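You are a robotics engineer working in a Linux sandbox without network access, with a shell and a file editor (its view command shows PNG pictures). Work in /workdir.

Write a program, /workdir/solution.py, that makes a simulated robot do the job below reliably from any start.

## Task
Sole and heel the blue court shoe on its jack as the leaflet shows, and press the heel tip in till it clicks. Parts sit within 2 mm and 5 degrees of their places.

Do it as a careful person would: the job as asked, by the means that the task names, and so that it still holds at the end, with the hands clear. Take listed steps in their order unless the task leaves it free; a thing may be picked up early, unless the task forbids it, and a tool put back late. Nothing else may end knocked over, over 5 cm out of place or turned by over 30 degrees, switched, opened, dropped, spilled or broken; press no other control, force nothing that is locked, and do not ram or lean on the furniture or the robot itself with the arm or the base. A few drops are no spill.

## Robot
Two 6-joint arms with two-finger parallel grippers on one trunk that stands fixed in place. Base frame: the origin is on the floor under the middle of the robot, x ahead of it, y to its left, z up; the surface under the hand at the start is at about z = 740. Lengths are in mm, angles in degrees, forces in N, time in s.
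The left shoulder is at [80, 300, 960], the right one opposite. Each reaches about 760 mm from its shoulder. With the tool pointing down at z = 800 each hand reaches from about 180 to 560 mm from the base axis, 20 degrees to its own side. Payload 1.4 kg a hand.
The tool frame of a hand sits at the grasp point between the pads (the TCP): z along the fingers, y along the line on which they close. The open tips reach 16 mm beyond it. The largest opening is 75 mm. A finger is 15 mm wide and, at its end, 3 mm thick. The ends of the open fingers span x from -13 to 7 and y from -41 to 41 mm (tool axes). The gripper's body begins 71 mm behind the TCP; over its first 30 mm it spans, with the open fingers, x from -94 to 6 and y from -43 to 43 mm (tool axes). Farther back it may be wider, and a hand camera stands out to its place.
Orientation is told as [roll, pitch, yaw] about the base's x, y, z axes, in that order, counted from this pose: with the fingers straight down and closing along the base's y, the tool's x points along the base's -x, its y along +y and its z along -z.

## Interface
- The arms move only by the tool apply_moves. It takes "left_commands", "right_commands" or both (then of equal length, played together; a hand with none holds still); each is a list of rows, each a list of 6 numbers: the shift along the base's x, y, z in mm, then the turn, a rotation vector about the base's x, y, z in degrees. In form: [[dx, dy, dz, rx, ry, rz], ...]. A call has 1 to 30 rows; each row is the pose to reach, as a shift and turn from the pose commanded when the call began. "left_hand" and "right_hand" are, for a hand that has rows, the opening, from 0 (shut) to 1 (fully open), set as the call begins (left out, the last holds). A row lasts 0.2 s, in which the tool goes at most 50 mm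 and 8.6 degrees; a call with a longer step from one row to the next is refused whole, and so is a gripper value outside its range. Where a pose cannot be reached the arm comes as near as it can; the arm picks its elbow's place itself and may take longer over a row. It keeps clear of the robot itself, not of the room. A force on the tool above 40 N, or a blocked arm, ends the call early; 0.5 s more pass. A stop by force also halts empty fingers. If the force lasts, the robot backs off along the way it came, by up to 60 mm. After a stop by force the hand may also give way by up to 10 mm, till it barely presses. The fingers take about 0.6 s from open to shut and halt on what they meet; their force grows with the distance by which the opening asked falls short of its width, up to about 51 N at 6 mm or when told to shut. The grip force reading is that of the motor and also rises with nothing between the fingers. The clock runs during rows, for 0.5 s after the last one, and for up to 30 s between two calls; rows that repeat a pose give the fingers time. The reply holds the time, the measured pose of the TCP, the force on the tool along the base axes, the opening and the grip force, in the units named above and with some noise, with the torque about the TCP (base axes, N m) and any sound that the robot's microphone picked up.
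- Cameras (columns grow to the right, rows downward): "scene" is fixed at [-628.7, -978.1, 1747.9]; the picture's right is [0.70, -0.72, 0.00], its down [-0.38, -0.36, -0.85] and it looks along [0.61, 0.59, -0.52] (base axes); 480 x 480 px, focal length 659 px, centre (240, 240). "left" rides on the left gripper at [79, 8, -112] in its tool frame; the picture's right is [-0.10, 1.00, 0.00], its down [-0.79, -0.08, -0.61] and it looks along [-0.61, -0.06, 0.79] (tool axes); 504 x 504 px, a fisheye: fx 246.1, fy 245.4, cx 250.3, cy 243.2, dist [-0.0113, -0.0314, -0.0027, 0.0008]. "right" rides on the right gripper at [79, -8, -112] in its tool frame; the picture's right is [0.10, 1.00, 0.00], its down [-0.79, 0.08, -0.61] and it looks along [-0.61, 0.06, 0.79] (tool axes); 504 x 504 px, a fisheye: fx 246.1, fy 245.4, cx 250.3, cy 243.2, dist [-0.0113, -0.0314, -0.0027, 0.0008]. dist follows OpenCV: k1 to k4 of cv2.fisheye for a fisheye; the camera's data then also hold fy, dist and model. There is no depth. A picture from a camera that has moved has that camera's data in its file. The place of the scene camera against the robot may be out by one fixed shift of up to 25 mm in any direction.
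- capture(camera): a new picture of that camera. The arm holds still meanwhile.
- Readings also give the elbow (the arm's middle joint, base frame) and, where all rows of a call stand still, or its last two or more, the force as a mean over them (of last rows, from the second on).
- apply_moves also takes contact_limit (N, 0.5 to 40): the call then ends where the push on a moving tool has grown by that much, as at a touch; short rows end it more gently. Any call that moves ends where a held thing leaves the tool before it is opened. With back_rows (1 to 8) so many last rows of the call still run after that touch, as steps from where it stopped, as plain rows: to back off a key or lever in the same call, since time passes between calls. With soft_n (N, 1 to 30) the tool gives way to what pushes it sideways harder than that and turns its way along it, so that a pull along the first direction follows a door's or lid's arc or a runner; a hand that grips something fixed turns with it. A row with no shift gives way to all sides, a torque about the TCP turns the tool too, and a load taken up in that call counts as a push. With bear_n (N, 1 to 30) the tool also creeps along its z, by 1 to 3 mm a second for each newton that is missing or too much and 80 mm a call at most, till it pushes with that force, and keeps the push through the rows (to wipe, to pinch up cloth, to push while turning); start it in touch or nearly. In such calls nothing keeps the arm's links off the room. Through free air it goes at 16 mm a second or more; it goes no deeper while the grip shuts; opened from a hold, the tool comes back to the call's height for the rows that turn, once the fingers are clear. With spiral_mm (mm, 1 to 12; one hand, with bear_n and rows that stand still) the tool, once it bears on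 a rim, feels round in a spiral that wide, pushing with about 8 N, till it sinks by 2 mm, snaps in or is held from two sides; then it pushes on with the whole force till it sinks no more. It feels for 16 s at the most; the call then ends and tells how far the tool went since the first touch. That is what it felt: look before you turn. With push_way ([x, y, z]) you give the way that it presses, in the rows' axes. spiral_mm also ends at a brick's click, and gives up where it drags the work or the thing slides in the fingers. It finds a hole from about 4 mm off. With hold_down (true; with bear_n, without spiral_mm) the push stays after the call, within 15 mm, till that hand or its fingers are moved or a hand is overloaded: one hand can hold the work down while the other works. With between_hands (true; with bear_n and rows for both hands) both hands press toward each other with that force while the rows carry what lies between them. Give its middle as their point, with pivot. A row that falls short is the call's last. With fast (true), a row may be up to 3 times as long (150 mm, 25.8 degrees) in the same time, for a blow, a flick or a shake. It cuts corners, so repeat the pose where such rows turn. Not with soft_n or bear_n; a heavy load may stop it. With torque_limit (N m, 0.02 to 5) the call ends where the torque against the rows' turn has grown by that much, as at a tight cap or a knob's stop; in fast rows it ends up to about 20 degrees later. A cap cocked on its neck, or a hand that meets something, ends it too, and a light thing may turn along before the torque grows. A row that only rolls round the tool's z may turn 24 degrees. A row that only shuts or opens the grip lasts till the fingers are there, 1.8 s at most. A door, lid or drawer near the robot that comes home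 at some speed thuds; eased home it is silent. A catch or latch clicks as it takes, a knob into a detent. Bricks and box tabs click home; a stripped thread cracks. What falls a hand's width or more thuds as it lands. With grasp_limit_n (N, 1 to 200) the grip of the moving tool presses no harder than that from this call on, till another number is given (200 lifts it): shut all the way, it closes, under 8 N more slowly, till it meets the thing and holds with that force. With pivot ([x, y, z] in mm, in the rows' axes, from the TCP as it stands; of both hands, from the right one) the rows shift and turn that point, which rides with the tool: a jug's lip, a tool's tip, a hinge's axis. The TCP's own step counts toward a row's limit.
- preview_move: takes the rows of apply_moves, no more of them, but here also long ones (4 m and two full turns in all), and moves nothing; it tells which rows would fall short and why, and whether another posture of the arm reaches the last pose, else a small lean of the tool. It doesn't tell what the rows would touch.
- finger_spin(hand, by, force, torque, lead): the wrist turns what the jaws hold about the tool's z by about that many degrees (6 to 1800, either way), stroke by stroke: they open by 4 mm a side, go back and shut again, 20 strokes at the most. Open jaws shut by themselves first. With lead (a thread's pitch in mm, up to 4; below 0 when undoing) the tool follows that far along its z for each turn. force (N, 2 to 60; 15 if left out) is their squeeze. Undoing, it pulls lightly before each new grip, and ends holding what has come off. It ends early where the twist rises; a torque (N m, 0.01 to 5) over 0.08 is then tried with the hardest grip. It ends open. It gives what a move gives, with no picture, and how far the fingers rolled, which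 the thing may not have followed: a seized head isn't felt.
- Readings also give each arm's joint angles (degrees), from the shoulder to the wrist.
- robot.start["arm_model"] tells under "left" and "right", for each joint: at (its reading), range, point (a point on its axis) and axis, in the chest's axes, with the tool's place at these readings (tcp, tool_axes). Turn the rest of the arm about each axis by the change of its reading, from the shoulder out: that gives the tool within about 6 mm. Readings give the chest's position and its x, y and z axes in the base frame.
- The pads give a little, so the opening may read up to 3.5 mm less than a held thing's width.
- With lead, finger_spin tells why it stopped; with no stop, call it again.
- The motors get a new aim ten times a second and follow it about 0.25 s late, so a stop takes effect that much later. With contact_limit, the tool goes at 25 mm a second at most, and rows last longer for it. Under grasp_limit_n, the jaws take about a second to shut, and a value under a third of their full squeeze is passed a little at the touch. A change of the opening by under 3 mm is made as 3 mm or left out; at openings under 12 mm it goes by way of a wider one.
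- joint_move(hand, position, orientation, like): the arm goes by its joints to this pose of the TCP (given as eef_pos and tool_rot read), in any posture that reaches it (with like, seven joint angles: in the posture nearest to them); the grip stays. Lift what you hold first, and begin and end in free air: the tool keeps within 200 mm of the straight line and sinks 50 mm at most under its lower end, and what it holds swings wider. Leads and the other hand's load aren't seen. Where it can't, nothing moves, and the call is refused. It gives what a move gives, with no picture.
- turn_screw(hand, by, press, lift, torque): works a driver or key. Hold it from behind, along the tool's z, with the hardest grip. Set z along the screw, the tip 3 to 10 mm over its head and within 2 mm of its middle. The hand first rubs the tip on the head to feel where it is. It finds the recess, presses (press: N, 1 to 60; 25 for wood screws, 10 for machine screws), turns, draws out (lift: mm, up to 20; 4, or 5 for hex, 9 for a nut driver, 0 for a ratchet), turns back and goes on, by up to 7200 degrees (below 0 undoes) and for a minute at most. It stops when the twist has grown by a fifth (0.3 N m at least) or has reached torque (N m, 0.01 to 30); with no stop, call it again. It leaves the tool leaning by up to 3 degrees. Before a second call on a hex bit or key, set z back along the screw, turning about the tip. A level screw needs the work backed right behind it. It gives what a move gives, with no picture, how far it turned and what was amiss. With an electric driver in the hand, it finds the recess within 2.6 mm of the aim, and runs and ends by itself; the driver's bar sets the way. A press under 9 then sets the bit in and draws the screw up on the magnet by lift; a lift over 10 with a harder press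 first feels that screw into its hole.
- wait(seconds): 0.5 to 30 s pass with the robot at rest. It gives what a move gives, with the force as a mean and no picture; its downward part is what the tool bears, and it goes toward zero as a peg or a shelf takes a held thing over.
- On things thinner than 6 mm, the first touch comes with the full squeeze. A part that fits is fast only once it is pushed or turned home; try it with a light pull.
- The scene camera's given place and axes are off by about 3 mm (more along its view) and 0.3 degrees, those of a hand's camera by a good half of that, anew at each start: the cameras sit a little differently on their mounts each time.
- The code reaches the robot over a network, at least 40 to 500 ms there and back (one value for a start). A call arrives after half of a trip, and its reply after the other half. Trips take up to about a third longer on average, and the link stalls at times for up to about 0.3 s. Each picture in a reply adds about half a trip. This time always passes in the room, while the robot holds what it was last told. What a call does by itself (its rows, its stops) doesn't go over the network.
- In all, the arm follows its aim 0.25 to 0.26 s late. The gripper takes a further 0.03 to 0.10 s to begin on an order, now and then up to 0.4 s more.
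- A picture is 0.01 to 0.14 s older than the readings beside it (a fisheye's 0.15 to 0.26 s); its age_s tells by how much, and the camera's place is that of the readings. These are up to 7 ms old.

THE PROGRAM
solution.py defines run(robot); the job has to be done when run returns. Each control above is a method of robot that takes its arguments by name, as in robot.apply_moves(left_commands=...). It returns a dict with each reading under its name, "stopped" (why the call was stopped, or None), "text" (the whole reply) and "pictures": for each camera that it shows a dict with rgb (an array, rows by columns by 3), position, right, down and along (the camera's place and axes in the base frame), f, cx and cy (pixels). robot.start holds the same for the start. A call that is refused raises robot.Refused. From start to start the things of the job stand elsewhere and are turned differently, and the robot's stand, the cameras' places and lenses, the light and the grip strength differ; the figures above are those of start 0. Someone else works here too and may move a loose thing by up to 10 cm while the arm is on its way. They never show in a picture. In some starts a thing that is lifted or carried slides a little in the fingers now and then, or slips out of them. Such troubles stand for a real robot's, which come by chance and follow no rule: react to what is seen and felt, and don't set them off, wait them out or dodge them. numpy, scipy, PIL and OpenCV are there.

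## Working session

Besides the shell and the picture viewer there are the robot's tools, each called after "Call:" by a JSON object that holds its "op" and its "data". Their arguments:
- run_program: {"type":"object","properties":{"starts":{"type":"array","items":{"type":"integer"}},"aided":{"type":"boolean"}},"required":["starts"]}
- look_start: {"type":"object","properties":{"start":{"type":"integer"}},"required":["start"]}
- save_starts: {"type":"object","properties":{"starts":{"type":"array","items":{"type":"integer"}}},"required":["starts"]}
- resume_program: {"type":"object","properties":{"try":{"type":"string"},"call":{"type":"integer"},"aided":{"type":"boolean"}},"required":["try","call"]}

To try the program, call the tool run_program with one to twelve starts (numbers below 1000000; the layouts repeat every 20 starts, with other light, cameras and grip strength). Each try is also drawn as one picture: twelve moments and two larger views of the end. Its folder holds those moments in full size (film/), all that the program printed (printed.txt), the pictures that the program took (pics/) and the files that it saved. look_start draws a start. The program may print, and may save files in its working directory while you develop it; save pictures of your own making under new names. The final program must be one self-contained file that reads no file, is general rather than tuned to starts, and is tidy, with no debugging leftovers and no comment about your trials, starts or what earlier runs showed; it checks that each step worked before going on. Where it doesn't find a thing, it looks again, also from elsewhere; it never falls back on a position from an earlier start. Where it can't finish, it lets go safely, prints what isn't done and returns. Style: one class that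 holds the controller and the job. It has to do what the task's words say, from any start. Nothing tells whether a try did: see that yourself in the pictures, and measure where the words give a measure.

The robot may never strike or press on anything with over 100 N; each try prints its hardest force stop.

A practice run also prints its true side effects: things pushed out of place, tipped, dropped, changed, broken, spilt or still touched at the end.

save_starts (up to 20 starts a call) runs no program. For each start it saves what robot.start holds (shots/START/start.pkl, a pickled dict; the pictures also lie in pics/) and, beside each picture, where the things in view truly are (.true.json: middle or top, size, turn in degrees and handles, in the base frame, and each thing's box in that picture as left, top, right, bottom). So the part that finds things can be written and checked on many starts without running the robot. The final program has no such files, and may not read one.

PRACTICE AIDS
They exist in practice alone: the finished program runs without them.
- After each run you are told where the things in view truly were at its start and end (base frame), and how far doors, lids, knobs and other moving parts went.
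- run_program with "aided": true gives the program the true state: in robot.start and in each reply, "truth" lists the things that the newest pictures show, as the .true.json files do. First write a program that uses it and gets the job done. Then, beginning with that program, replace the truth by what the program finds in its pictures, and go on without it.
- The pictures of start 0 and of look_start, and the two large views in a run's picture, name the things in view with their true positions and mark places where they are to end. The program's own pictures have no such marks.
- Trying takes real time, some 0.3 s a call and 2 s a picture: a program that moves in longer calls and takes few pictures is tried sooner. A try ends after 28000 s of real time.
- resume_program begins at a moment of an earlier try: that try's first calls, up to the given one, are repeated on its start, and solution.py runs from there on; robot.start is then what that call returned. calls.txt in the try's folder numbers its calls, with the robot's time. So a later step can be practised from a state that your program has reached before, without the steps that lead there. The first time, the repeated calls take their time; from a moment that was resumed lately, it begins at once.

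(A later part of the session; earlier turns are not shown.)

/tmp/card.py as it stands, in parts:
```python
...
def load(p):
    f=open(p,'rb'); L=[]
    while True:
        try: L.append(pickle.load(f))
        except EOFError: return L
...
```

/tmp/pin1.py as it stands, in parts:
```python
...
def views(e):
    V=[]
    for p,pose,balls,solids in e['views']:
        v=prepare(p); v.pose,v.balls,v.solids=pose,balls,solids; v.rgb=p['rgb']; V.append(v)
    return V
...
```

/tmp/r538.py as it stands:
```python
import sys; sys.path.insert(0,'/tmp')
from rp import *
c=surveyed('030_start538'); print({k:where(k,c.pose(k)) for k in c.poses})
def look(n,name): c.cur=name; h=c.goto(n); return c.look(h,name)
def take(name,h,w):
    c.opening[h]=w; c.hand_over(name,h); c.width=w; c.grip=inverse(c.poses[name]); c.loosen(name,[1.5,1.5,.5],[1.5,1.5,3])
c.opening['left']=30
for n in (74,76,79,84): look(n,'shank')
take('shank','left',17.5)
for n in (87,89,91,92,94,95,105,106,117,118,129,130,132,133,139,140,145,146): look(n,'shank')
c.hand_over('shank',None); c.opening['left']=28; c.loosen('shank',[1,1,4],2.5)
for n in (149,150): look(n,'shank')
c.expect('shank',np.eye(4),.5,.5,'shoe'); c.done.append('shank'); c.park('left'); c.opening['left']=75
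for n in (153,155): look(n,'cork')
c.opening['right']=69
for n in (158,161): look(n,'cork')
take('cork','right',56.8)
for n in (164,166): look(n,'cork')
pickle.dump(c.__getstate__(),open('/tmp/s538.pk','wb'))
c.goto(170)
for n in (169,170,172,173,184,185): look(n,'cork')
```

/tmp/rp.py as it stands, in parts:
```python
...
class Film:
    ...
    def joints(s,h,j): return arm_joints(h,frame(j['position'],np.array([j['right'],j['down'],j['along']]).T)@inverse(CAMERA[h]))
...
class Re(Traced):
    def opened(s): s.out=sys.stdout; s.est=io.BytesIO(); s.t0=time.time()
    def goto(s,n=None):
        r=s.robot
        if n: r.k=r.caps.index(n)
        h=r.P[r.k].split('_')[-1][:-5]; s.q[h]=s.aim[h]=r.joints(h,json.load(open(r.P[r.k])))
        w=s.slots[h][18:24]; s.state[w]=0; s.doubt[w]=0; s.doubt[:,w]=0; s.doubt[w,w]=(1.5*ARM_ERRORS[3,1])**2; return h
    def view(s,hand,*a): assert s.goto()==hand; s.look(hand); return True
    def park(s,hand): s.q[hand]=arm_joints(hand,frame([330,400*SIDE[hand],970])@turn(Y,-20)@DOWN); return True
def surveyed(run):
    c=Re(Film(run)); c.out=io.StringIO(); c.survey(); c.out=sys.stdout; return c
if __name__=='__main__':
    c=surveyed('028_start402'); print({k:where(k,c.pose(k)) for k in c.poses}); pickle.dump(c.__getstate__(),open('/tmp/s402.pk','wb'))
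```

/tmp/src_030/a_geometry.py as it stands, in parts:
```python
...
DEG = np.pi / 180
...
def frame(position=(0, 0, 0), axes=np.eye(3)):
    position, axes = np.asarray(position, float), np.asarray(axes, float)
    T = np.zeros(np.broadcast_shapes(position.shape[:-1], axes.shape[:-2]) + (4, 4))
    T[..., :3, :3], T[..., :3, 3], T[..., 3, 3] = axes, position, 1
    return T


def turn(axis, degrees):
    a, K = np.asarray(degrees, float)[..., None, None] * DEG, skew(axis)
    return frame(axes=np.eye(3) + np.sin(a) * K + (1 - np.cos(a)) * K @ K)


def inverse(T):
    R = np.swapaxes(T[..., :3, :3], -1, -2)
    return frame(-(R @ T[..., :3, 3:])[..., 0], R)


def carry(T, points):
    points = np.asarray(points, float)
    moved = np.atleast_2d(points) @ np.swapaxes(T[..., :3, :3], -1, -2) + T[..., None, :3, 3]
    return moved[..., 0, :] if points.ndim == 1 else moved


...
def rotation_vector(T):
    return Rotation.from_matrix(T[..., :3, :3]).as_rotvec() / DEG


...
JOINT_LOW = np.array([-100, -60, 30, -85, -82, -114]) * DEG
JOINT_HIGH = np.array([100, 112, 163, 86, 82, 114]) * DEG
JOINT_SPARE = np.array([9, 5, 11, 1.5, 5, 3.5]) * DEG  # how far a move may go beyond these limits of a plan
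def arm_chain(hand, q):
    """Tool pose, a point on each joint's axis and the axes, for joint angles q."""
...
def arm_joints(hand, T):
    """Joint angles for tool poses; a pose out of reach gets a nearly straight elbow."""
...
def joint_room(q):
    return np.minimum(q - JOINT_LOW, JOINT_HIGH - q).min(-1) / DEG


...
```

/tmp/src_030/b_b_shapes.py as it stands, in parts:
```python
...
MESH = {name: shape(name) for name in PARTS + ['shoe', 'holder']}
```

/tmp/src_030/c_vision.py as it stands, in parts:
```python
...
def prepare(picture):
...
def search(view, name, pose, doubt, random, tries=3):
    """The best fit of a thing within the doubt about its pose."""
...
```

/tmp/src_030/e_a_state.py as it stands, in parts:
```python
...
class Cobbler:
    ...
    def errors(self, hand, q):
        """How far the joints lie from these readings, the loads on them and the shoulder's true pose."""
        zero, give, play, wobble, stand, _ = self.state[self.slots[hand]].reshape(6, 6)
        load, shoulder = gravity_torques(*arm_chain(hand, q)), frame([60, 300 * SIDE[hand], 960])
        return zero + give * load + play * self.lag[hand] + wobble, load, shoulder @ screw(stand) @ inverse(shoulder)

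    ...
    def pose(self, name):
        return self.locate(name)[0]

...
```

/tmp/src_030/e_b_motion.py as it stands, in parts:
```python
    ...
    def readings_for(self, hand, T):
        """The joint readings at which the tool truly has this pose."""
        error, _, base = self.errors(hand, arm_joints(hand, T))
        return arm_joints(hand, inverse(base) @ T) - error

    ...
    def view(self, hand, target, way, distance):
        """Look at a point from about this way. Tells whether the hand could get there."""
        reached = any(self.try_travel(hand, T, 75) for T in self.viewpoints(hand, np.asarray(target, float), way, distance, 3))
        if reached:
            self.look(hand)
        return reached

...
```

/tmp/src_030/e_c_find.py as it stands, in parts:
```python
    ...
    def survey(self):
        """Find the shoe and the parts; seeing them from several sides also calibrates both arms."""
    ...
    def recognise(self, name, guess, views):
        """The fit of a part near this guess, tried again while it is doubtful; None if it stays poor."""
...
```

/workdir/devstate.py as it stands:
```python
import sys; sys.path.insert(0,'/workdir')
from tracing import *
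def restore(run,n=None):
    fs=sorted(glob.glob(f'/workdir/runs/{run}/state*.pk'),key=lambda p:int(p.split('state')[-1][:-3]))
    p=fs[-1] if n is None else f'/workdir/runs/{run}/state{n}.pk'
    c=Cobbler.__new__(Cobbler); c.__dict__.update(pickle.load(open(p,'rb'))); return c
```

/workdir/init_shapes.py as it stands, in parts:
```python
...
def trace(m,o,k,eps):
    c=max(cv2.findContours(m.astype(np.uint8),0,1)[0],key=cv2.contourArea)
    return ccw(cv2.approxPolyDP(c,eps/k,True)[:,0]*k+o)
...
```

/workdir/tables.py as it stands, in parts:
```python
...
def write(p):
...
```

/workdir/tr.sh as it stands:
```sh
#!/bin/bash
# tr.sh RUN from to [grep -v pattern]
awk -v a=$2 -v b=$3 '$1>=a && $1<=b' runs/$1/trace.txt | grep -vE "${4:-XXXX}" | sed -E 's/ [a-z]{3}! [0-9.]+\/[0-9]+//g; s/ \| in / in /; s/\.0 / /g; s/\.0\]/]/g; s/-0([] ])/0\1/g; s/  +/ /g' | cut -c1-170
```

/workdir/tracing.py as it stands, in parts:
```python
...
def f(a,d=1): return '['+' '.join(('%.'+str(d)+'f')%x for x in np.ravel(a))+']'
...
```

```bash
cd /workdir; python3 - <<'E'
s=open('/tmp/r538.py').read()
s=s.replace("c=surveyed('030_start538');","""def view(s,hand,*a):
    if hand not in s.robot.P[s.robot.k]: return False
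    s.goto(); s.look(hand); return True
Re.view=view
c=Re(Film('030_start538')); c.robot.k=1; c.survey();""")
open('/tmp/r538.py','w').write(s)
E
timeout 580 python3 /tmp/r538.py 2>&1 | cut -c1-220 | tail -42
```

```text
30  identify sole score 0.89/203 at [508 121 781] t0 h1 0.9s
30  identify shank score 0.83/143 at [545 200 780] t1 h1 1.7s
32  look l  |  
34  look l  |  
36  look l  |  
{'shoe': '[514 -28 869] t0 h-0', 'cork': '[437 -134 759] t0 h2', 'tread': '[566 -130 760] t0 h2', 'plate': '[506 -220 760] t0 h2', 'holder': '[429 -222 756] t0 h3', 'heel': '[593 -293 756] t0 h-114', 'tip': '[435 -333 75
74  look l sho 0.55/53 sha 0.82/102 | at [546 200 779] t0 h1 
76  look l sho 0.56/37 sha 0.81/91 | at [546 200 779] t0 h1 
79  look l sho 0.69/13 sha 0.76/80 | at [546 201 779] t0 h1 
84  look l sha 0.65/74 | at [546 201 779] t0 h1 
87  look l sho 0.50/43 sha 0.54/66 | in [-1.3 1.2 -0.2] [1 1 0] 
89  look l sho 0.78/326 sha 0.52/65 | in [-1.2 1.3 -0.1] [1 1 0] off [-1.2 -0.5 68.9 -1.8 0.5 66.9] r[-0.1 -1.2 -0.6] 
91  look l sho 0.78/327 sha 0.53/65 | in [-1.1 1.3 -0.1] [1 1 -0] off [-1.4 -0.5 68.6 -2.0 0.6 66.6] r[0.2 -1.2 -0.7] 
92  look r sho 0.84/204 sha 0.63/147 | in [-0.8 1.2 -0.6] [1 1 -0] off [-0.9 -0.6 68.2 -1.4 0.7 66.5] r[-0.1 -1.0 -0.8] 
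94  look l sho 0.81/333 sha 0.61/64 | in [-0.7 1.1 -0.5] [1 1 -0] off [-2.0 0.8 42.1 -2.2 1.4 41.6] r[0.3 -0.3 -0.5] 
95  look r sho 0.86/185 sha 0.72/135 | in [-0.8 1.1 -0.3] [1 1 -0] off [-2.2 0.8 42.2 -2.3 1.6 41.8] r[0.4 -0.2 -0.6] 
105  look l sho 0.80/339 sha 0.54/66 | in [-0.8 1.0 -0.3] [1 1 -0] off [1.0 0.5 44.0 0.6 1.1 42.5] r[0.1 -0.9 -0.3] 
106  look r sho 0.86/186 sha 0.69/135 | in [-0.8 1.0 -0.3] [1 1 -0] off [1.1 0.5 44.0 0.7 1.1 42.6] r[0.2 -0.8 -0.4] 
117  look l sho 0.81/342 sha 0.54/66 | in [-0.8 1.0 -0.3] [1 1 -0] off [4.2 -2.9 41.8 3.4 -2.5 38.8] r[-1.0 -1.8 0.1] 
118  look r sho 0.87/183 sha 0.70/135 | in [-0.7 0.9 -0.3] [1 1 -0] off [4.2 -2.9 41.9 3.4 -2.4 39.0] r[-1.0 -1.8 -0.0] 
129  look l sho 0.79/338 sha 0.58/63 | in [-0.7 0.9 -0.3] [1 1 -0] off [0.2 -0.1 36.9 0.0 0.1 36.1] r[0.1 -0.5 -0.1] 
130  look r sho 0.84/194 sha 0.73/125 | in [-0.7 0.9 -0.3] [1 1 -1] off [0.3 -0.1 36.9 0.1 0.2 36.2] r[0.1 -0.4 -0.2] 
132  look l sho 0.74/325 sha 0.51/58 | in [-0.7 0.9 -0.3] [1 1 -1] off [0.1 0.5 13.3 -0.1 0.6 12.5] r[0.4 -0.4 -0.1] 
133  look r sho 0.80/119 sha 0.73/104 | in [-0.7 0.9 -0.3] [1 1 -1] off [0.1 0.5 13.3 -0.1 0.7 12.6] r[0.4 -0.4 -0.2] 
139  look l sho 0.72/311 sha 0.54/58 | in [-0.7 0.9 -0.3] [1 1 -1] off [0.6 -0.6 6.6 0.3 0.0 5.4] r[0.4 -0.7 -0.5] 
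140  look r sho 0.78/125 sha 0.71/101 | in [-0.7 0.8 -0.2] [1 1 -1] off [0.6 -0.5 6.7 0.2 0.1 5.5] r[0.4 -0.7 -0.5] 
145  look l sho 0.68/315 sha! 0.42/50 | in [-0.7 0.8 -0.2] [1 1 -1] off [0.7 -0.5 1.5 0.3 0.4 0.1] r[0.4 -0.8 -0.7] 
146  look r sho 0.78/116 sha 0.71/100 | in [-0.7 0.8 -0.2] [1 1 -1] off [0.7 -0.4 1.6 0.3 0.5 0.3] r[0.5 -0.8 -0.7] 
149  look l sho 0.78/339 sha 0.70/80 | at [554 -31 863] t0 h-0 off [0.2 -0.4 0.2 0.2 -0.5 0.3] r[-0.5 0.0 0.2] 
150  look r sho 0.78/170 sha 0.81/127 | at [554 -31 864] t0 h-0 off [0.3 -0.3 0.5 0.3 -0.5 0.4] r[0.1 -0.1 0.1] 
153  look r sho 0.86/48 cor 0.83/146 | at [437 -134 759] t0 h2 
155  look r sho 0.67/40 cor 0.82/150 | at [437 -134 759] t0 h2 
158  look r cor 0.85/153 | at [437 -134 759] t0 h2 
161  look r tip! 0.45/39 cor 0.83/154 | at [437 -134 759] t0 h2 
164  look r sho 0.72/49 cor 0.80/148 | in [1.2 -1.2 0.3] [2 0 0] 
166  look r sho 0.70/152 cor 0.68/148 | in [1.0 -1.2 0.6] [3 0 1] off [0.3 0.5 39.1 0.3 0.6 39.3] r[1.0 -0.3 0.2] 
169  look l sho 0.56/241 sha! 0.39/106 cor 0.77/62 | in [1.1 -1.2 1.5] [6 2 -0] off [-0.5 -1.0 21.9 -0.5 -1.1 22.9] r[3.5 -1.6 -0.1] 
170  look r sho 0.75/134 cor 0.55/150 | in [1.1 -1.0 1.7] [6 2 -1] off [-0.7 -1.1 20.7 -0.7 -1.6 21.3] r[3.2 -1.1 -0.7] 
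172  look l sho 0.52/217 sha! 0.39/105 cor 0.75/62 | in [1.1 -1.0 1.9] [6 2 -1] off [-0.8 -1.1 20.9 -0.8 -1.6 21.5] r[3.5 -1.2 -0.8] 
173  look r sho 0.54/130 cor 0.71/149 | in [0.5 -1.1 1.4] [3 0 0] off [2.4 -0.9 22.3 2.4 -1.1 21.4] r[-2.9 1.4 -0.4] 
184  look l sho 0.58/229 sha! 0.32/107 cor! 0.30/65 | in [0.5 -1.1 1.4] [3 0 0] off [2.4 -0.9 22.3 2.4 -1.1 21.4] r[-2.9 1.5 -0.4] 
185  look r sho! 0.33/238 sol! 0.48/198 sha! 0.10/38 cor 0.69/130 | in [1.1 -1.3 2.2] [2 -18 1] 
```

```bash
cd /workdir; cat > /tmp/r2.py <<'E'
import sys; sys.path.insert(0,'/tmp')
from rp import *
F=Film('030_start538')
def tool(n):
    p=F.P[F.caps.index(n)]; h=p.split('_')[-1][:-5]; q=F.joints(h,json.load(open(p))); return h,q,arm_chain(h,q)[0]
T0=tool(166)[2]
for n in (166,170,173,185,191,238,242,245,250,253,256):
    h,q,T=tool(n); print(n,h,'tip',f(carry(T,13*Z)),'rot',f(rotation_vector(T@inverse(T0))),'q',f(q/DEG),'room %.1f'%joint_room(q))
for n in (169,172,184):
    h,q,T=tool(n); print(n,h,'tip',f(carry(T,13*Z)),f(T[:3,2],2))
E
python3 /tmp/r2.py
```

```text
166 right tip [468.0 -19.0 930.3] rot [0.0 0.0 0.0] q [34.7 49.3 42.0 74.4 8.9 37.3] room 11.6
170 right tip [466.8 -20.6 912.0] rot [-1.2 0.9 -0.3] q [34.8 49.8 45.3 72.2 9.4 37.5] room 13.8
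173 right tip [470.3 -19.2 911.7] rot [-4.4 1.7 -0.2] q [35.5 57.4 31.1 81.2 11.6 37.7] room 1.1
185 right tip [503.0 6.1 896.0] rot [-3.3 -5.1 0.9] q [36.7 65.6 19.5 78.3 14.6 36.8] room -10.5
191 right tip [506.4 7.8 938.4] rot [-0.7 -9.1 0.6] q [36.8 60.7 20.1 77.9 14.9 36.8] room -9.9
238 right tip [466.9 -20.9 922.3] rot [-2.4 -17.9 -1.0] q [39.6 31.6 77.7 43.9 22.8 38.3] room 42.1
242 right tip [464.9 -18.9 916.5] rot [-1.4 -19.0 -1.3] q [40.0 30.3 81.4 40.1 23.0 38.9] room 45.9
245 right tip [465.4 -19.1 909.2] rot [-1.9 -19.1 -1.0] q [40.1 30.8 82.3 38.8 23.3 38.5] room 47.2
250 right tip [465.6 -19.1 903.4] rot [-1.5 -19.3 -1.3] q [40.0 30.7 83.9 36.9 23.2 38.7] room 49.1
253 right tip [466.9 -19.8 899.8] rot [-1.2 -19.7 -1.6] q [39.8 30.7 85.0 35.5 23.2 38.8] room 50.5
256 right tip [466.9 -19.1 898.8] rot [-1.0 -20.1 -1.6] q [40.0 30.4 85.8 34.4 23.4 38.8] room 51.6
169 left tip [436.8 57.7 940.1] [-0.04 -0.91 -0.42]
172 left tip [436.8 57.6 940.1] [-0.04 -0.91 -0.42]
184 left tip [436.9 56.7 940.2] [-0.04 -0.91 -0.42]
```

```bash
cd /workdir; sed -n 85,150p src/a_geometry.py; grep -n "JOINT_" src/*.py | cut -c1-170
```

```text
# ---------------------------------------------------------------- the arms

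SIDE = {'left': 1, 'right': -1}
OTHER = {'left': 'right', 'right': 'left'}
DOWN = turn(Y, 180)
LINKS = np.array([20, 264, 252.24, 74])
ELBOW_BEND = 13.76 * DEG
FLANGE = np.array([44, 0, 166.3])
JOINT_LOW = np.array([-100, -60, 30, -85, -82, -114]) * DEG
JOINT_HIGH = np.array([100, 112, 163, 86, 82, 114]) * DEG
JOINT_SPARE = np.array([9, 5, 11, 1.5, 5, 3.5]) * DEG  # how far a move may go beyond these limits of a plan


def arm_chain(hand, q):
    """Tool pose, a point on each joint's axis and the axes, for joint angles q."""
    q1, q2, q3, q4, q5, q6 = np.moveaxis(q, -1, 0)
    swing = turn(Z, q1 / DEG)
    out, across = swing[..., :3, 0], swing[..., :3, 1]
    points = [np.array([60, 300 * SIDE[hand], 960]) + 0 * out]
    for length, a in zip(LINKS, (np.pi / 2 + 0 * q1, q2, q2 + q3 - ELBOW_BEND, q2 + q3 + q4)):
        points.append(points[-1] + length * (np.sin(a)[..., None] * out + np.cos(a)[..., None] * Z))
    wrist = swing @ turn(Y, (q2 + q3 + q4) / DEG - 180)
    T = wrist @ turn(X, -q5 / DEG) @ turn(Z, -q6 / DEG) @ DOWN
    T[..., :3, 3] = points[-1] + T[..., :3, :3] @ FLANGE
    axes = [Z + 0 * out, across, across, across, -wrist[..., :3, 0], T[..., :3, 2]]
    return T, np.stack(points + points[-1:], -2), np.stack(axes, -2)


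def arm_joints(hand, T):
    """Joint angles for tool poses; a pose out of reach gets a nearly straight elbow."""
    w = T[..., :3, 3] - T[..., :3, :3] @ FLANGE - [60, 300 * SIDE[hand], 960]
    q1 = np.arctan2(w[..., 1], w[..., 0])
    M = turn(Z, -q1 / DEG) @ T @ DOWN
    pitch = np.arctan2(M[..., 0, 2], M[..., 2, 2]) + np.pi
    r = np.hypot(w[..., 0], w[..., 1]) - LINKS[0] - LINKS[3] * np.sin(pitch)
    z = w[..., 2] - LINKS[3] * np.cos(pitch)
    a, b = LINKS[1:3]
    bend = np.arccos(np.clip((r * r + z * z - a * a - b * b) / (2 * a * b), -1, .995))
    q2 = np.arctan2(r, z) - np.arctan2(b * np.sin(bend), a + b * np.cos(bend))
    q3 = bend + ELBOW_BEND
    q5, q6 = np.arcsin(np.clip(M[..., 1, 2], -1, 1)), np.arctan2(-M[..., 1, 0], M[..., 1, 1])
    return np.stack([q1, q2, q3, pitch - q2 - q3, q5, q6], -1)


def joint_room(q):
    return np.minimum(q - JOINT_LOW, JOINT_HIGH - q).min(-1) / DEG


def joint_twists(points, axes):
    return np.c_[np.cross(points, axes), axes].T


def gravity_torques(T, points, axes):
    masses = ((points[1:3].mean(0), 1.4, 1), (points[2:4].mean(0), 1, 2), (points[4], .5, 3),
              (carry(T, [-44, 0, -110]), 1, 5))
    return sum((np.cross(c - points, -9.81e-3 * m * Z) * axes).sum(1) * (np.arange(6) <= k) for c, m, k in masses)


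def read_joints(hand, reply):
    """Joint angles that agree best with both the joint and the position readings."""
    s = -SIDE[hand]
    q = (np.delete(reply[hand + '_joint angles'], 2) - [0, 0, 0, 0, 90, 0]) * [s, 1, 1, 1, s, s] * DEG
    T, points, axes = arm_chain(hand, q)
    J = np.cross(axes, T[:3, 3] - points).T
    return q + J.T @ np.linalg.solve(J @ J.T + 5000 * np.eye(3), reply[hand + '_eef_pos'] - T[:3, 3])
src/a_geometry.py:94:JOINT_LOW = np.array([-100, -60, 30, -85, -82, -114]) * DEG
src/a_geometry.py:95:JOINT_HIGH = np.array([100, 112, 163, 86, 82, 114]) * DEG
src/a_geometry.py:96:JOINT_SPARE = np.array([9, 5, 11, 1.5, 5, 3.5]) * DEG  # how far a move may go beyond these limits of a plan
src/a_geometry.py:131:    return np.minimum(q - JOINT_LOW, JOINT_HIGH - q).min(-1) / DEG
src/e_b_motion.py:72:        corners, aims = [self.aim[hand]] + list(np.clip(aims, JOINT_LOW - JOINT_SPARE, JOINT_HIGH + JOINT_SPARE)), []
```

```bash
cd /workdir; cat > /tmp/q3.py <<'E'
import sys; sys.path.insert(0,'/workdir')
from devstate import *
for run in sys.argv[1:]:
    L=open(f'/workdir/runs/{run}/trace.txt').read().split('\n')
    E={}
    with open(f'/workdir/runs/{run}/est.pk','rb') as fh:
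        while 1:
            try: e=pickle.load(fh); E[e[0]]=e
            except EOFError: break
    out=[]; hand=None
    for l in L:
        w=l.split()
        if len(w)>3 and w[1]=='PICK': hand=w[3]
        if len(w)>2 and w[1]=='RELEASE':
            n=max(k for k in E if k<=int(w[0])); q=E[n][6][hand]/DEG; out.append('%s %s q3 %.0f q4 %.0f'%(w[2],hand[0],q[2],q[3]))
    print(run,' | '.join(out))
E
python3 /tmp/q3.py 031_start538 024_start106 021_start{62,63,66,67,75} 018_start{58,44} 031_start523; grep -E "^46 " runs/031_start538/trace.txt
```

```text
031_start538 shank l q3 54 q4 44 | cork r q3 57 q4 62 | sole l q3 44 q4 47 | tread r q3 66 q4 56 | heel r q3 51 q4 53 | heel r q3 56 q4 31 | plate r q3 48 q4 37 | tip r q3 105 q4 40 | tip r q3 49 q4 37
024_start106 shank l q3 53 q4 41 | cork l q3 66 q4 58 | sole l q3 59 q4 45 | tread r q3 46 q4 57 | heel r q3 64 q4 44 | heel l q3 56 q4 35 | plate l q3 56 q4 35 | plate l q3 69 q4 21 | tip r q3 84 q4 56 | tip l q3 48 q4 43
021_start62 shank l q3 55 q4 51 | cork l q3 68 q4 67 | sole l q3 58 q4 58 | tread r q3 55 q4 60 | heel r q3 54 q4 57 | heel l q3 74 q4 30 | plate l q3 60 q4 44 | tip r q3 69 q4 75 | tip l q3 58 q4 46
021_start63 shank r q3 93 q4 37 | cork r q3 78 q4 69 | sole r q3 70 q4 58 | tread r q3 82 q4 66 | heel r q3 49 q4 66 | plate r q3 52 q4 63 | tip r q3 46 q4 68
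021_start66 shank l q3 52 q4 41 | cork l q3 68 q4 57 | sole l q3 57 q4 47 | tread r q3 56 q4 49 | heel r q3 62 q4 46 | heel l q3 58 q4 34 | plate l q3 54 q4 36 | tip r q3 82 q4 58 | tip l q3 53 q4 38
021_start67 shank l q3 57 q4 48 | cork r q3 64 q4 66 | sole l q3 55 q4 48 | tread r q3 74 q4 58 | heel r q3 57 q4 42 | plate r q3 46 q4 52 | tip r q3 115 q4 33 | tip r q3 52 q4 47
021_start75 shank l q3 55 q4 56 | cork l q3 78 q4 64 | sole l q3 58 q4 62 | tread l q3 100 q4 42 | heel l q3 75 q4 33 | plate l q3 53 q4 54 | tip r q3 101 q4 39 | tip l q3 47 q4 61
018_start58 shank l q3 54 q4 43 | cork r q3 57 q4 62 | sole l q3 50 q4 42 | tread r q3 72 q4 50 | heel r q3 55 q4 49 | heel r q3 61 q4 26 | plate r q3 56 q4 31 | tip r q3 104 q4 41 | tip r q3 57 q4 29
018_start44 shank l q3 59 q4 47 | cork l q3 68 q4 57 | sole l q3 55 q4 50 | tread r q3 54 q4 52 | heel r q3 67 q4 51 | heel l q3 53 q4 38 | plate l q3 68 q4 23 | tip r q3 87 q4 48 | tip l q3 96 q4 -13 | tip l q3 47 q4 43
031_start523 shank r q3 93 q4 36 | cork r q3 82 q4 65 | sole r q3 68 q4 60 | tread r q3 82 q4 66 | heel r q3 55 q4 60 | plate r q3 44 q4 69 | tip r q3 47 q4 67
46  look l sho 0.80/44 sha! 0.44/67 | at [544 203 779] t0 h1 | T [554.0 200.0 779.0] t0 h2
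```

```bash
cd /workdir; cat > /tmp/r3.py <<'E'
import sys; sys.path.insert(0,'/tmp')
from rp import *
c=Re.__new__(Re); c.__dict__.update(pickle.load(open('/tmp/s538.pk','rb'))); c.robot=Film('030_start538'); c.opened(); c.views=[]
c.lens=prepare(c.robot.start['pictures']['left'])
def look(n,name): c.cur=name; h=c.goto(n); return c.look(h,name)
c.goto(170)
for n in (169,170): look(n,'cork')
h='right'; print('err',f(c.errors(h,c.q[h])[0]/DEG))
m=MESH['cork'].middle
for roll in (0,1,2,3,4,6):
  for pitch in (0,2):
    goal=c.pose('shoe')@frame(13.8*Z)@frame(m)@turn(X,-roll)@turn(Y,pitch)@frame(-m)@inverse(c.poses['cork'])
    q=c.readings_for(h,goal); error,_,base=c.errors(h,arm_joints(h,goal)); k=np.clip(q,JOINT_LOW-JOINT_SPARE,JOINT_HIGH+JOINT_SPARE)
    print(roll,pitch,f(q/DEG),f((base@arm_chain(h,k+error)[0]-goal)[:3,3]))
E
timeout 500 python3 /tmp/r3.py | cut -c1-200
```

```text
169  look l sho 0.56/241 sha! 0.39/106 cor 0.77/62 | in [1.1 -1.2 1.5] [6 2 -0] off [-0.5 -1.0 21.9 -0.5 -1.1 22.9] r[3.5 -1.6 -0.1] 
170  look r sho 0.75/134 cor 0.55/150 | in [1.1 -1.0 1.7] [6 2 -1] off [-0.7 -1.1 20.7 -0.7 -1.6 21.3] r[3.2 -1.1 -0.7] 
err [-0.0 0.5 0.1 3.7 1.2 0.9]
0 0 [35.7 55.6 36.4 78.0 11.3 37.4] [-0.0 0.0 -0.0]
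0 2 [35.2 60.3 27.5 83.8 10.1 37.1] [-0.0 0.0 -0.0]
1 0 [36.0 57.1 33.5 80.0 12.2 37.6] [-0.0 0.0 -0.0]
1 2 [35.5 63.0 22.1 87.0 11.0 37.3] [-0.0 0.0 -0.0]
2 0 [36.3 58.9 30.2 82.2 13.0 37.8] [-0.0 0.0 -0.0]
2 2 [35.8 64.5 19.5 88.9 11.8 37.5] [3.6 2.6 -1.0]
3 0 [36.6 61.1 26.0 84.9 13.8 38.0] [-0.0 0.0 -0.0]
3 2 [36.1 64.7 19.5 89.4 12.6 37.8] [3.5 2.5 -2.1]
4 0 [36.9 64.4 19.5 88.7 14.7 38.3] [4.1 3.0 -0.3]
4 2 [36.4 64.8 19.5 89.9 13.4 38.0] [3.5 2.5 -3.2]
6 0 [37.4 64.8 19.5 89.7 16.3 38.8] [4.0 3.0 -2.6]
6 2 [37.0 65.2 19.5 90.9 15.0 38.5] [3.4 2.5 -5.5]
```

```bash
cd /workdir; cat > /tmp/q4.py <<'E'
import sys,re; sys.path.insert(0,'/workdir')
from devstate import *
G=[];Q=[]
for d in sorted(glob.glob('/workdir/runs/0[23]*/trace.txt')+glob.glob('/workdir/runs/01[89]*/trace.txt')):
    run=d.split('/')[-2]; gl=set()
    for l in open(d):
        w=l.split()
        if len(w)>2 and w[1]=='glide':
            v=np.array(re.search(r'\[(.*?)\]',l).group(1).split(),float); G.append((np.linalg.norm(v),run,w[0],f(v))); gl.add((int(w[0])+1,w[2])); gl.add((int(w[0])+2,w[2]))
    with open(d[:-9]+'est.pk','rb') as fh:
        while 1:
            try: e=pickle.load(fh)
            except Exception: break
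            if (e[0],e[1][0]) in gl: q=e[6][e[1]]; Q.append((joint_room(q),run,e[0],e[9],f(q/DEG,0)))
G.sort(reverse=True); print(len(G),[sum(g[0]>t for g in G) for t in (5,6,8,10,12,15)])
for g in G[:14]: print('%.1f'%g[0],*g[1:])
Q.sort(); print(len(Q))
for g in Q[:25]: print('%.1f'%g[0],*g[1:])
E
timeout 550 python3 /tmp/q4.py
```

```text
4705 [np.int64(475), np.int64(402), np.int64(323), np.int64(270), np.int64(235), np.int64(184)]
73.7 021_start76 590 [-71.1 2.1 -19.3]
68.7 021_start76 592 [-68.3 3.4 -6.6]
24.6 021_start76 546 [-17.1 0.7 -17.7]
23.7 021_start76 576 [-7.3 2.4 -22.4]
23.7 021_start76 575 [-7.6 2.1 -22.3]
23.6 018_start56 324 [-1.1 22.9 5.8]
23.6 021_start76 577 [-7.2 2.3 -22.4]
23.5 018_start56 337 [-0.5 22.7 6.1]
23.3 018_start56 320 [-1.1 22.7 5.3]
23.2 021_start76 547 [-14.2 2.3 -18.2]
23.1 018_start56 334 [-0.9 21.7 7.8]
23.0 018_start56 331 [-0.8 21.9 7.1]
22.9 018_start56 321 [-1.2 22.1 6.0]
22.9 021_start76 574 [-7.8 1.6 -21.5]
2173
-2.4 031_start538 173 sole [-38 62 28 61 -20 -35]
1.6 031_start538 183 sole [-38 60 32 58 -20 -35]
1.7 019_start71 165 sole [-34 57 32 74 -15 -33]
3.8 021_start76 512 tip [-35 55 34 70 -16 -34]
4.5 018_start44 239 heel [18 57 67 51 -20 110]
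5.3 019_start66 434 tip [16 50 80 62 -41 -109]
5.3 019_start66 472 tip [16 49 80 62 -41 -109]
5.4 021_start77 798 tip [-33 55 35 69 -11 -33]
5.4 021_start77 753 tip [-34 54 35 70 -11 -34]
5.6 018_start42 394 tip [-26 55 36 65 -10 -24]
5.6 029_start519 175 tread [11 38 100 54 -27 -108]
5.7 019_start66 412 tip [16 49 81 62 -41 -108]
5.8 018_start43 131 sole [41 69 36 69 6 34]
5.9 019_start66 475 tip [16 49 82 61 -41 -108]
5.9 019_start66 443 tip [16 49 81 62 -41 -108]
6.0 021_start77 705 tip [40 57 36 66 21 35]
6.1 018_start44 327 plate [-50 76 36 36 -34 -44]
6.1 018_start43 134 sole [41 70 36 67 6 34]
6.2 021_start63 38 shank [51 68 36 58 18 42]
6.2 024_start138 51 shank [-38 57 36 56 -22 -37]
6.2 029_start519 177 tread [12 39 101 52 -28 -108]
6.3 019_start66 409 tip [16 49 82 61 -42 -108]
6.3 021_start66 405 tip [16 49 82 60 -42 -108]
6.4 019_start66 415 tip [16 49 81 61 -41 -108]
6.4 021_start63 249 heel [26 54 36 75 8 24]
```

```bash
cd /workdir; cat >> /tmp/q4.py <<'E'
import collections
print(collections.Counter(g[1] for g in G if g[0]>10).most_common())
print([ (round(g[0]),g[1][4:],g[2]) for g in G if g[0]>7 and g[1][:3]>='024'][:60])
print([(round(g[0]),g[1][4:],g[2]) for g in G if g[0]>7 and g[1][:3]=='021' and '76' not in g[1]][:60])
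E
timeout 550 python3 /tmp/q4.py | tail -3; ./tr.sh 031_start538 162 184 | cut -c1-150
```

```text
[('025_start215', 122), ('021_start77', 72), ('021_start76', 43), ('018_start56', 32), ('024_start138', 1)]
[(20, 'start215', '278'), (20, 'start215', '267'), (20, 'start215', '273'), (20, 'start215', '277'), (20, 'start215', '276'), (20, 'start215', '262'), (20, 'start215', '266'), (20, 'start215', '275'), (20, 'start215', '272'), (20, 'start215', '268'), (20, 'start215', '271'), (20, 'start215', '274'), (20, 'start215', '265'), (20, 'start215', '269'), (20, 'start215', '264'), (20, 'start215', '261'), (20, 'start215', '279'), (20, 'start215', '263'), (20, 'start215', '260'), (19, 'start215', '337'), (19, 'start215', '339'), (19, 'start215', '335'), (19, 'start215', '336'), (19, 'start215', '338'), (19, 'start215', '280'), (19, 'start215', '333'), (19, 'start215', '334'), (19, 'start215', '282'), (19, 'start215', '212'), (19, 'start215', '332'), (19, 'start215', '226'), (19, 'start215', '227'), (19, 'start215', '243'), (19, 'start215', '225'), (19, 'start215', '228'), (19, 'start215', '241'), (19, 'start215', '213'), (18, 'start215', '231'), (18, 'start215', '223'), (18, 'start215', '242'), (18, 'start215', '232'), (18, 'start215', '283'), (18, 'start215', '229'), (18, 'start215', '331'), (18, 'start215', '239'), (18, 'start215', '224'), (18, 'start215', '230'), (18, 'start215', '240'), (18, 'start215', '238'), (18, 'start215', '217'), (18, 'start215', '220'), (18, 'start215', '237'), (18, 'start215', '193'), (18, 'start215', '234'), (18, 'start215', '216'), (18, 'start215', '330'), (18, 'start215', '214'), (18, 'start215', '221'), (18, 'start215', '285'), (18, 'start215', '218')]
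[(15, 'start77', '589'), (15, 'start77', '590'), (15, 'start77', '636'), (15, 'start77', '696'), (15, 'start77', '642'), (14, 'start77', '640'), (14, 'start77', '703'), (14, 'start77', '698'), (14, 'start77', '595'), (14, 'start77', '706'), (14, 'start77', '583'), (14, 'start77', '588'), (14, 'start77', '701'), (14, 'start77', '643'), (14, 'start77', '685'), (14, 'start77', '700'), (14, 'start77', '601'), (14, 'start77', '688'), (14, 'start77', '690'), (14, 'start77', '593'), (14, 'start77', '576'), (14, 'start77', '599'), (14, 'start77', '702'), (13, 'start77', '687'), (13, 'start77', '598'), (13, 'start77', '707'), (13, 'start77', '646'), (13, 'start77', '580'), (13, 'start77', '582'), (13, 'start77', '578'), (13, 'start77', '657'), (13, 'start77', '577'), (13, 'start77', '689'), (13, 'start77', '581'), (13, 'start77', '586'), (13, 'start77', '575'), (13, 'start77', '602'), (13, 'start77', '647'), (13, 'start77', '594'), (13, 'start77', '648'), (13, 'start77', '708'), (13, 'start77', '697'), (13, 'start77', '587'), (13, 'start77', '660'), (12, 'start77', '645'), (12, 'start77', '644'), (12, 'start77', '656'), (12, 'start77', '603'), (12, 'start77', '579'), (12, 'start77', '709'), (12, 'start77', '641'), (12, 'start77', '695'), (12, 'start77', '635'), (12, 'start77', '604'), (12, 'start77', '659'), (12, 'start77', '661'), (12, 'start77', '694'), (12, 'start77', '649'), (12, 'start77', '633'), (12, 'start77', '653')]
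162 look l sol 0.87/240 | at [506 123 782] t0 h1 | T [517 120 782] t0 h2
163 glide l [-0.8 2.1 -1]
164 glide l [0.9 0.6 -0.8]
165 look l sol 0.85/165 | at [506 123 782] t0 h1 | T [517 120 782] t0 h2
166 fingers l 0 -> 54.2 55.8
167 slide l [0 -0.1 35] miss [-2.5 1.2 -5.3] F [-1 0 -2]
168 look l sho 0.64/22 sol 0.87/159 in [-2.2 -0.2 2.1] [0 0 0] | T [513 122 812] t1 h2
168 ADVANCE sole
168 FIT sole shoe
169 travel l [530 -30 942] miss [-6 0 2] 0.9s
170 look l sol 0.79/148 in [-2.2 -0.3 2.2] [0 0 0] off [-5.7 -1.2 66.5 -5.7 1.2 66.5] r[-0.2 0 -0.7] | T [520 -28 935] t0 h-1
171 glide l [-2.3 1.3 -8.7]
172 travel r [499 -131 905] miss [-2 -5 3] 0.0s
173 look l sol 0.85/161 in [-2.2 -0.3 2.2] [0 0 0] off [-2.6 1.9 43.9 -2.1 1.3 46.3] r[1 0.8 -0.1] | T [522 -28 913] t1 h0
174 look r sho 0.78/110 sol 0.82/236 in [-2.3 -0.3 2.2] [0 0 0] off [-3.1 2.1 43.1 -2.6 1.3 45.8] r[1.1 0.8 0] | T [522 -28 913] t1 h0
175 slide l [2.7 -1.5 2.1] miss [-0.9 1 -6.2] F [3 -2 0]
176 look l sol 0.84/162 in [-2.3 -0.3 2.2] [0 0 0] off [-1.3 1.3 39.3 -0.9 1 41.4] r[0.7 0.6 -0.1] | T [524 -28 909] t1 h0
177 look r sho 0.78/86 sol 0.90/239 in [-2.3 -0.3 2.3] [0 0 0] off [-1.5 1.4 39 -1 0.8 41] r[0.7 0.6 0] | T [524 -28 909] t1 h0
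177 THREAD sole
178 glide l [0.2 0.9 -1.6]
179 glide l [-0.5 1 -2.8]
180 glide l [-0.6 1.3 -0.4]
181 glide l [0.9 -0.2 -0.8]
182 glide l [0 0.4 0.6]
183 look l sol 0.84/162 in [-2.3 -0.4 2.3] [0 0 0] off [0 0.4 42.6 -0.1 0.5 42.1] r[0.1 -0.2 -0.1] | T [525 -29 911] t0 h0
184 look r sho 0.77/93 sol 0.85/243 in [-2.3 -0.4 2.3] [0 0 0] off [-0.2 0.5 42.1 -0.3 0.5 41.8] r[0 -0.1 0] | T [525 -29 911] t0 h0
```

```bash
cd /workdir; cat > /tmp/r4.py <<'E'
import sys; sys.path.insert(0,'/tmp')
from rp import *
c=Re.__new__(Re); c.__dict__.update(pickle.load(open('/tmp/s538.pk','rb'))); c.robot=Film('030_start538'); c.opened(); c.views=[]
c.lens=prepare(c.robot.start['pictures']['left'])
def look(n,name): c.cur='cork'; h=c.goto(n); return c.look(h,name)
c.goto(170)
for n in (169,170,172): look(n,'cork')
c.goto(191); c.views=[]
import copy
for a,b,r in ((188,190,191),(195,197,198),(202,204,205)):
    c.views=[]
    for n in (a,b,r): look(n,None)
    for vs in (c.views,c.views[-1:],c.views[::-1]):
        fit=c.recognise('cork',c.pose('cork'),vs); print('   ==>',len(vs),fit and (round(fit.score,2),f(rotation_vector(inverse(c.pose('cork'))@fit.pose),0),f(carry(inverse(c.pose('cork'))@fit.pose,MESH['cork'].middle)-MESH['cork'].middle)))
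E
timeout 580 python3 /tmp/r4.py | cut -c1-200; grep -n "def weigh" -A32 src/c_vision.py
```

```text
169  look l sho 0.56/241 sha! 0.39/106 cor 0.77/62 | in [1.1 -1.2 1.5] [6 2 -0] off [-0.5 -1.0 21.9 -0.5 -1.1 22.9] r[3.5 -1.6 -0.1] 
170  look r sho 0.75/134 cor 0.55/150 | in [1.1 -1.0 1.7] [6 2 -1] off [-0.7 -1.1 20.7 -0.7 -1.6 21.3] r[3.2 -1.1 -0.7] 
172  look l sho 0.52/217 sha! 0.39/105 cor 0.75/62 | in [1.1 -1.0 1.9] [6 2 -1] off [-0.8 -1.1 20.9 -0.8 -1.6 21.5] r[3.5 -1.2 -0.8] 
188  look l sho 0.64/203 cor! 0.23/58 | in [1.1 -1.0 1.9] [6 2 -1] 
190  look l sho 0.77/176 cor! 0.18/101 | in [1.1 -1.0 1.9] [6 2 -1] 
191  look r sho! 0.27/215 sol! 0.49/179 cor! 0.36/150 | in [1.1 -0.9 1.8] [6 2 -1] 
191  identify cork score 0.38/304 at [477 -4 933] t5 h5 7.2s
191  identify cork score 0.38/304 at [477 -4 933] t5 h5 6.2s
191  identify cork score 0.38/304 at [477 -4 933] t5 h5 7.3s
191  identify cork score 0.38/304 at [477 -4 933] t5 h5 7.1s
   ==> 3 None
191  identify cork score 0.41/142 at [478 -3 932] t2 h-1 2.2s
191  identify cork score 0.68/127 at [481 -4 935] t11 h1 2.1s
   ==> 1 (np.float64(0.68), '[-3 22 -0]', '[1.3 0.5 7.3]')
191  identify cork score 0.37/302 at [477 -5 933] t5 h7 7.1s
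191  identify cork score 0.38/304 at [477 -4 933] t5 h5 7.7s
191  identify cork score 0.38/304 at [477 -4 933] t5 h5 6.6s
191  identify cork score 0.39/304 at [477 -4 933] t5 h5 6.7s
   ==> 3 None
195  look l sho 0.64/223 cor! 0.27/59 | in [1.1 -0.9 1.9] [6 2 -1] 
197  look l sho 0.72/95 cor! 0.22/110 | in [1.1 -0.9 1.9] [6 2 -1] 
198  look r sho! 0.30/214 sol! 0.47/181 cor! 0.35/150 | in [1.1 -0.9 1.8] [6 2 -1] 
198  identify cork score 0.39/315 at [476 -3 933] t6 h5 6.5s
198  identify cork score 0.39/318 at [476 -3 933] t5 h4 6.6s
198  identify cork score 0.42/320 at [476 -4 933] t7 h5 6.8s
198  identify cork score 0.43/320 at [476 -4 933] t6 h5 6.8s
   ==> 3 None
198  identify cork score 0.41/141 at [479 -3 930] t1 h1 2.2s
198  identify cork score 0.42/141 at [479 -3 930] t1 h1 2.2s
198  identify cork score 0.49/152 at [453 -29 888] t7 h1 1.2s
198  identify cork score 0.50/151 at [453 -29 887] t7 h1 2.2s
   ==> 1 None
198  identify cork score 0.38/317 at [476 -4 933] t5 h3 6.5s
198  identify cork score 0.42/315 at [476 -4 933] t7 h5 7.0s
198  identify cork score 0.39/316 at [476 -4 933] t6 h5 6.6s
198  identify cork score 0.43/319 at [476 -4 933] t7 h4 7.0s
   ==> 3 None
202  look l sho 0.72/174 cor! 0.19/87 | in [1.1 -0.9 1.8] [6 2 -1] 
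204  look l sho 0.77/199 cor! 0.26/81 | in [1.1 -0.9 1.8] [6 2 -1] 
205  look r sho! 0.30/214 sol! 0.49/178 sha! 0.47/16 cor! 0.34/150 | in [1.1 -0.9 1.8] [6 2 -1] 
205  identify cork score 0.36/330 at [476 -2 934] t4 h5 6.7s
205  identify cork score 0.37/329 at [476 -2 933] t5 h6 6.6s
205  identify cork score 0.36/329 at [476 -2 934] t4 h5 6.5s
205  identify cork score 0.37/330 at [476 -2 934] t5 h5 6.8s
   ==> 3 None
205  identify cork score 0.41/141 at [480 -1 930] t1 h1 2.2s
205  identify cork score 0.41/142 at [480 -1 930] t1 h1 2.2s
205  identify cork score 0.42/141 at [480 -1 930] t1 h1 1.2s
205  identify cork score 0.41/141 at [480 -1 930] t1 h1 1.2s
   ==> 1 None
205  identify cork score 0.36/330 at [476 -2 934] t4 h5 6.4s
205  identify cork score 0.37/329 at [476 -2 934] t6 h4 6.6s
205  identify cork score 0.37/328 at [476 -0 935] t8 h2 6.4s
205  identify cork score 0.36/323 at [476 -0 935] t7 h3 6.3s
   ==> 3 None
219:def weigh(views, name, pose):
220-    """Follow one guess through several pictures: the pose that they agree on, and how well it fits them."""
221-    size, slack = size_of(name), doubt_about(name, pose, 1, .4)
222-    doubt = doubt_about(name, pose, 3, 300 / size + 1)
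223-    joint = refine(views, name, MESH[name], pose, doubt, (5, 4, 3, 3, 2.2, 2.2, 1.5))
224-    doubt = np.linalg.inv(np.linalg.inv(doubt) + joint.curvature / 4) + slack
225-    fits = [refine([view], name, MESH[name], joint.pose, doubt, (2, 1.2, 1)) for view in views]
226-    points = np.array([fit.points for fit in fits])
227-    scores = np.array([min(1, fit.share + .2) * (.7 * fit.quality + .3 * contrast(view, name, fit.pose, np.zeros((1, 6)), 2)[0])
228-                       for fit, view in zip(fits, views)])
229-    if name == 'tip':
230-        scores += np.nan_to_num(np.clip([(pin_ridge(view, fit.pose) - .12) / 2 for fit, view in zip(fits, views)], -.05, .06))
231-    return Record(pose=joint.pose, doubt=doubt, score=points @ scores / (points.sum() + 4), points=points.sum(), views=views)
232-
233-
234-def blobs(views, name, grid, free):
235-    """Points of a level grid (3 mm apart) where a patch of the thing's tint and size shows, the clearest first."""
236-    size, scores, count = np.ptp(MESH[name].points[:, 1]) / 3, [], .5
237-    for view in views:
238-        points = carry(inverse(view.pose), grid)
239-        pixels = project(view, points)
240-        shown = free & in_picture(view, pixels)
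241-        shown[shown] = ~covered(view, points[shown], name)
242-        share = cv2.GaussianBlur(shown * 1., (0, 0), size / 4)
243-        tone = cv2.GaussianBlur(sample(view.tones[0] @ np.float32(TINT[name]), pixels) * shown, (0, 0), size / 4) / (share + 1e-3)
244-        around, weights = (np.array([ndimage.shift(a, step, order=0) for step in circle(0, 0, 1.1 * size)]) for a in (tone, share))
245-        scores.append((np.tanh((tone - around) / .4) * weights).sum(0) / (weights.sum(0) + 1) * share * shown)
246-        count = count + shown
247-    score = sum(scores) / count
248-    peaks = (score > .03) & (score >= cv2.dilate(score, np.ones((int(size) | 1,) * 2)))
249-    order = np.argsort(-score[peaks])[:8]
250-    sharpness = [s[peaks].clip(0, .3) / np.linalg.norm(grid[peaks] - v.pose[:3, 3], axis=1) ** 2 for s, v in zip(scores, views)]
251-    return [(grid[peaks][k], [views[j] for j in np.argsort([-s[k] for s in sharpness])]) for k in order]
```

```bash
cd /workdir; n=$(grep MISHAP runs/031_start523/trace.txt | head -1 | cut -d' ' -f1); ./tr.sh 031_start523 $((n-12)) $((n+9)); echo; ./tr.sh 031_start538 446 468
```

```text
281 glide r [0.2 0.3 0.5]
282 look l sho 0.72/83 in [-1 0.1 0.9] [0 2 0] off [0.3 0.3 6.5 0.3 0.3 6.5] r[0 -0.2 0] | T [517 -81 891] t2 h-1
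283 look r pla 0.82/99 in [-1 0.1 0.9] [0 2 0] off [0.1 0.2 6.4 0.1 0.2 6.5] r[0 -0.2 0] | T [517 -81 891] t2 h-1
284 slide r [0 -0.2 -8.4] miss [0.2 -0.1 3] F [2 2 2]
285 look l sho 0.88/74 in [-1 0.1 0.9] [0 2 0] off [0.3 -0.1 1 0.3 0 1.1] r[0.1 -0.2 0.1] | T [517 -81 885] t2 h0
286 look r sho 0.82/21 pla 0.80/100 in [-1.2 0.1 1] [0 2 0] off [-0.2 0.2 0.7 -0.2 0.2 0.9] r[0.3 -0.5 0.1] | T [517 -81 885] t2 h0
287 slide r [0.3 -0.1 -2.8] miss [-0.2 0.7 3.1] F [-2 -1 -1]
288 look l sho 0.87/76 in [-1.2 0.1 1] [0 2 0] off [-0.1 0.8 1 -0.1 0.7 1.2] r[0.1 -0.4 -0.1] | T [517 -81 885] t2 h-1
289 look r sho 0.65/17 pla 0.82/100 in [-1.2 0.1 1.1] [1 2 0] off [-0.2 0.3 0.9 -0.2 0.2 1.1] r[0 -0.5 -0.1] | T [517 -81 885] t2 h-1
289 RELEASE plate
290 fingers r 45.5 -> 45.5 0.1
291 slide r [0 0 35] miss [-0.7 0.9 -2] F [0 0 1]
292 look l sho 0.75/88 | at [509 -70 884] t0 h1 off [-0.1 0.1 0.2 -0.1 0.1 0.2] r[0 -0.2 0] | T [517 -81 884] t0 h0
293 look r sho 0.50/19 pla 0.86/101 | at [509 -70 886] t2 h1 off [0.3 0.4 1.5 0.2 0.4 2.3] r[-0.6 -1.9 0.1] | T [517 -81 884] t0 h0
293 MISHAP the plate does not seem to sit right
293 RETREAT
293 FIND plate
293 CONFIRM plate
294 travel l [330 400 970] miss [1 -3 -6] 0.0s
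295 travel r [540 -141 899] miss [0 2 -7] 0.4s
296 look r sho 0.67/36 | | T [517 -81 884] t0 h0
297 travel r [508 -150 854] miss [3 1 6] 0.0s
298 look r sho 0.85/34 | | T [517 -81 884] t0 h0
299 travel r [529 -133 892] miss [0 -1 -6] 0.0s
300 look r sho 0.75/46 | | T [517 -81 884] t0 h0
300 identify plate score 0.88/337 at [509 -70 884] t1 h2 3.0s
301 look r sho 0.91/21 pla 0.90/113 | at [509 -70 884] t1 h2 off [0.6 -0.3 0.1 0.6 -0.1 0.4] r[-0.1 -0.9 0.4] | T [517 -81 884] t0 h0
301 ADVANCE plate
301 MOUNT tip clock 445.7 real 761
301 RETREAT
301 FIND tip
301 CONFIRM tip
302 travel r [352 -336 792] miss [0 3 -2] 0.0s

446 look r tip 0.85/69 in [-0.6 0 1.1] [-1 0 -1] off [-0.2 0 14.8 -0.2 0.1 14.7] r[0 0.3 0.1] | T [616 -30 899] t1 h-1
447 slide r [0 0 -8.3] miss [0.6 -0.4 3.6] F [4 2 1]
448 look l tip 0.80/47 in [-0.5 0.1 1.2] [0 0 -1] off [0.6 -0.4 10.5 0.6 -0.4 10.5] r[0.3 0.1 0] | T [616 -30 895] t0 h-1
449 look r sho 0.55/17 tip 0.88/65 in [-0.6 0.1 1.1] [-1 0 -1] off [0.4 0 10.4 0.4 -0.1 10.4] r[0.1 -0.2 -0.2] | T [616 -30 895] t0 h-1
450 push [593.3 -27 911.2] F [-3 -1 3] 33.7
451 push [592.1 -25.9 907] F [1 1 7] 33.7
452 look l tip 0.72/44 in [2 0.2 2] [0 0 -2] off [0.1 0.9 6.4 0.1 0.7 6.1] r[0.8 1 -0.5] | T [617 -30 890] t1 h-1
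453 look r tip 0.84/56 in [-0.4 0.1 0.9] [-1 0 -2] off [0.1 0.9 5.7 0.1 0.8 5.6] r[0.7 0.4 -0.4] | T [617 -30 890] t1 h-1
453 PRESS right
454 push [333.3 401.5 968.4] F [1 0 0] 75.0
454 travel l [330 400 970] miss [3 2 -2] 0.0s
455 push [592.5 -25.4 905.8] F [-2 0 10] 33.7
456 REPLY ['heard: snap']
456 push [591.5 -25.7 899] F [-1 0 14] 33.7
457 RELEASE tip
458 fingers r 44.7 -> 44.8 0.1
459 slide r [0 0 35] miss [2.7 0.4 3.4] F [-5 -4 -1]
460 look r tip 0.95/67 | at [612 -21 900] t1 h0 off [7.3 5.5 10.7 7.3 5.6 11] r[0 -1.1 0.1] | T [616 -30 885] t1 h-1
460 MISHAP the tip does not seem to sit right
460 RETREAT
460 FIND tip
460 CONFIRM tip
461 travel r [619 -94 945] miss [-1 1 -10] 0.5s
462 look r sho 0.57/27 | | T [616 -30 885] t1 h-1
463 travel r [612 19 954] miss [3 -6 11] 0.5s
464 look r | | T [616 -30 885] t1 h-1
465 travel r [624 -85 921] miss [2 0 -3] 0.5s
466 look r sho 0.51/35 | | T [616 -30 885] t1 h-1
466 identify tip score 0.64/242 at [605 -27 890] t1 h0 4.9s
467 look r tip 0.76/83 | at [605 -27 890] t1 h0 off [0.4 0.1 0.3 0.4 0.2 0.2] r[0.9 0.3 0.5] | T [616 -30 885] t1 h-1
467 ADVANCE tip
467 CLEAR_HANDS
467 RETREAT
468 travel r [330 -400 970] miss [3 3 -2] 0.0s
468 END clock 967 real 1615
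```

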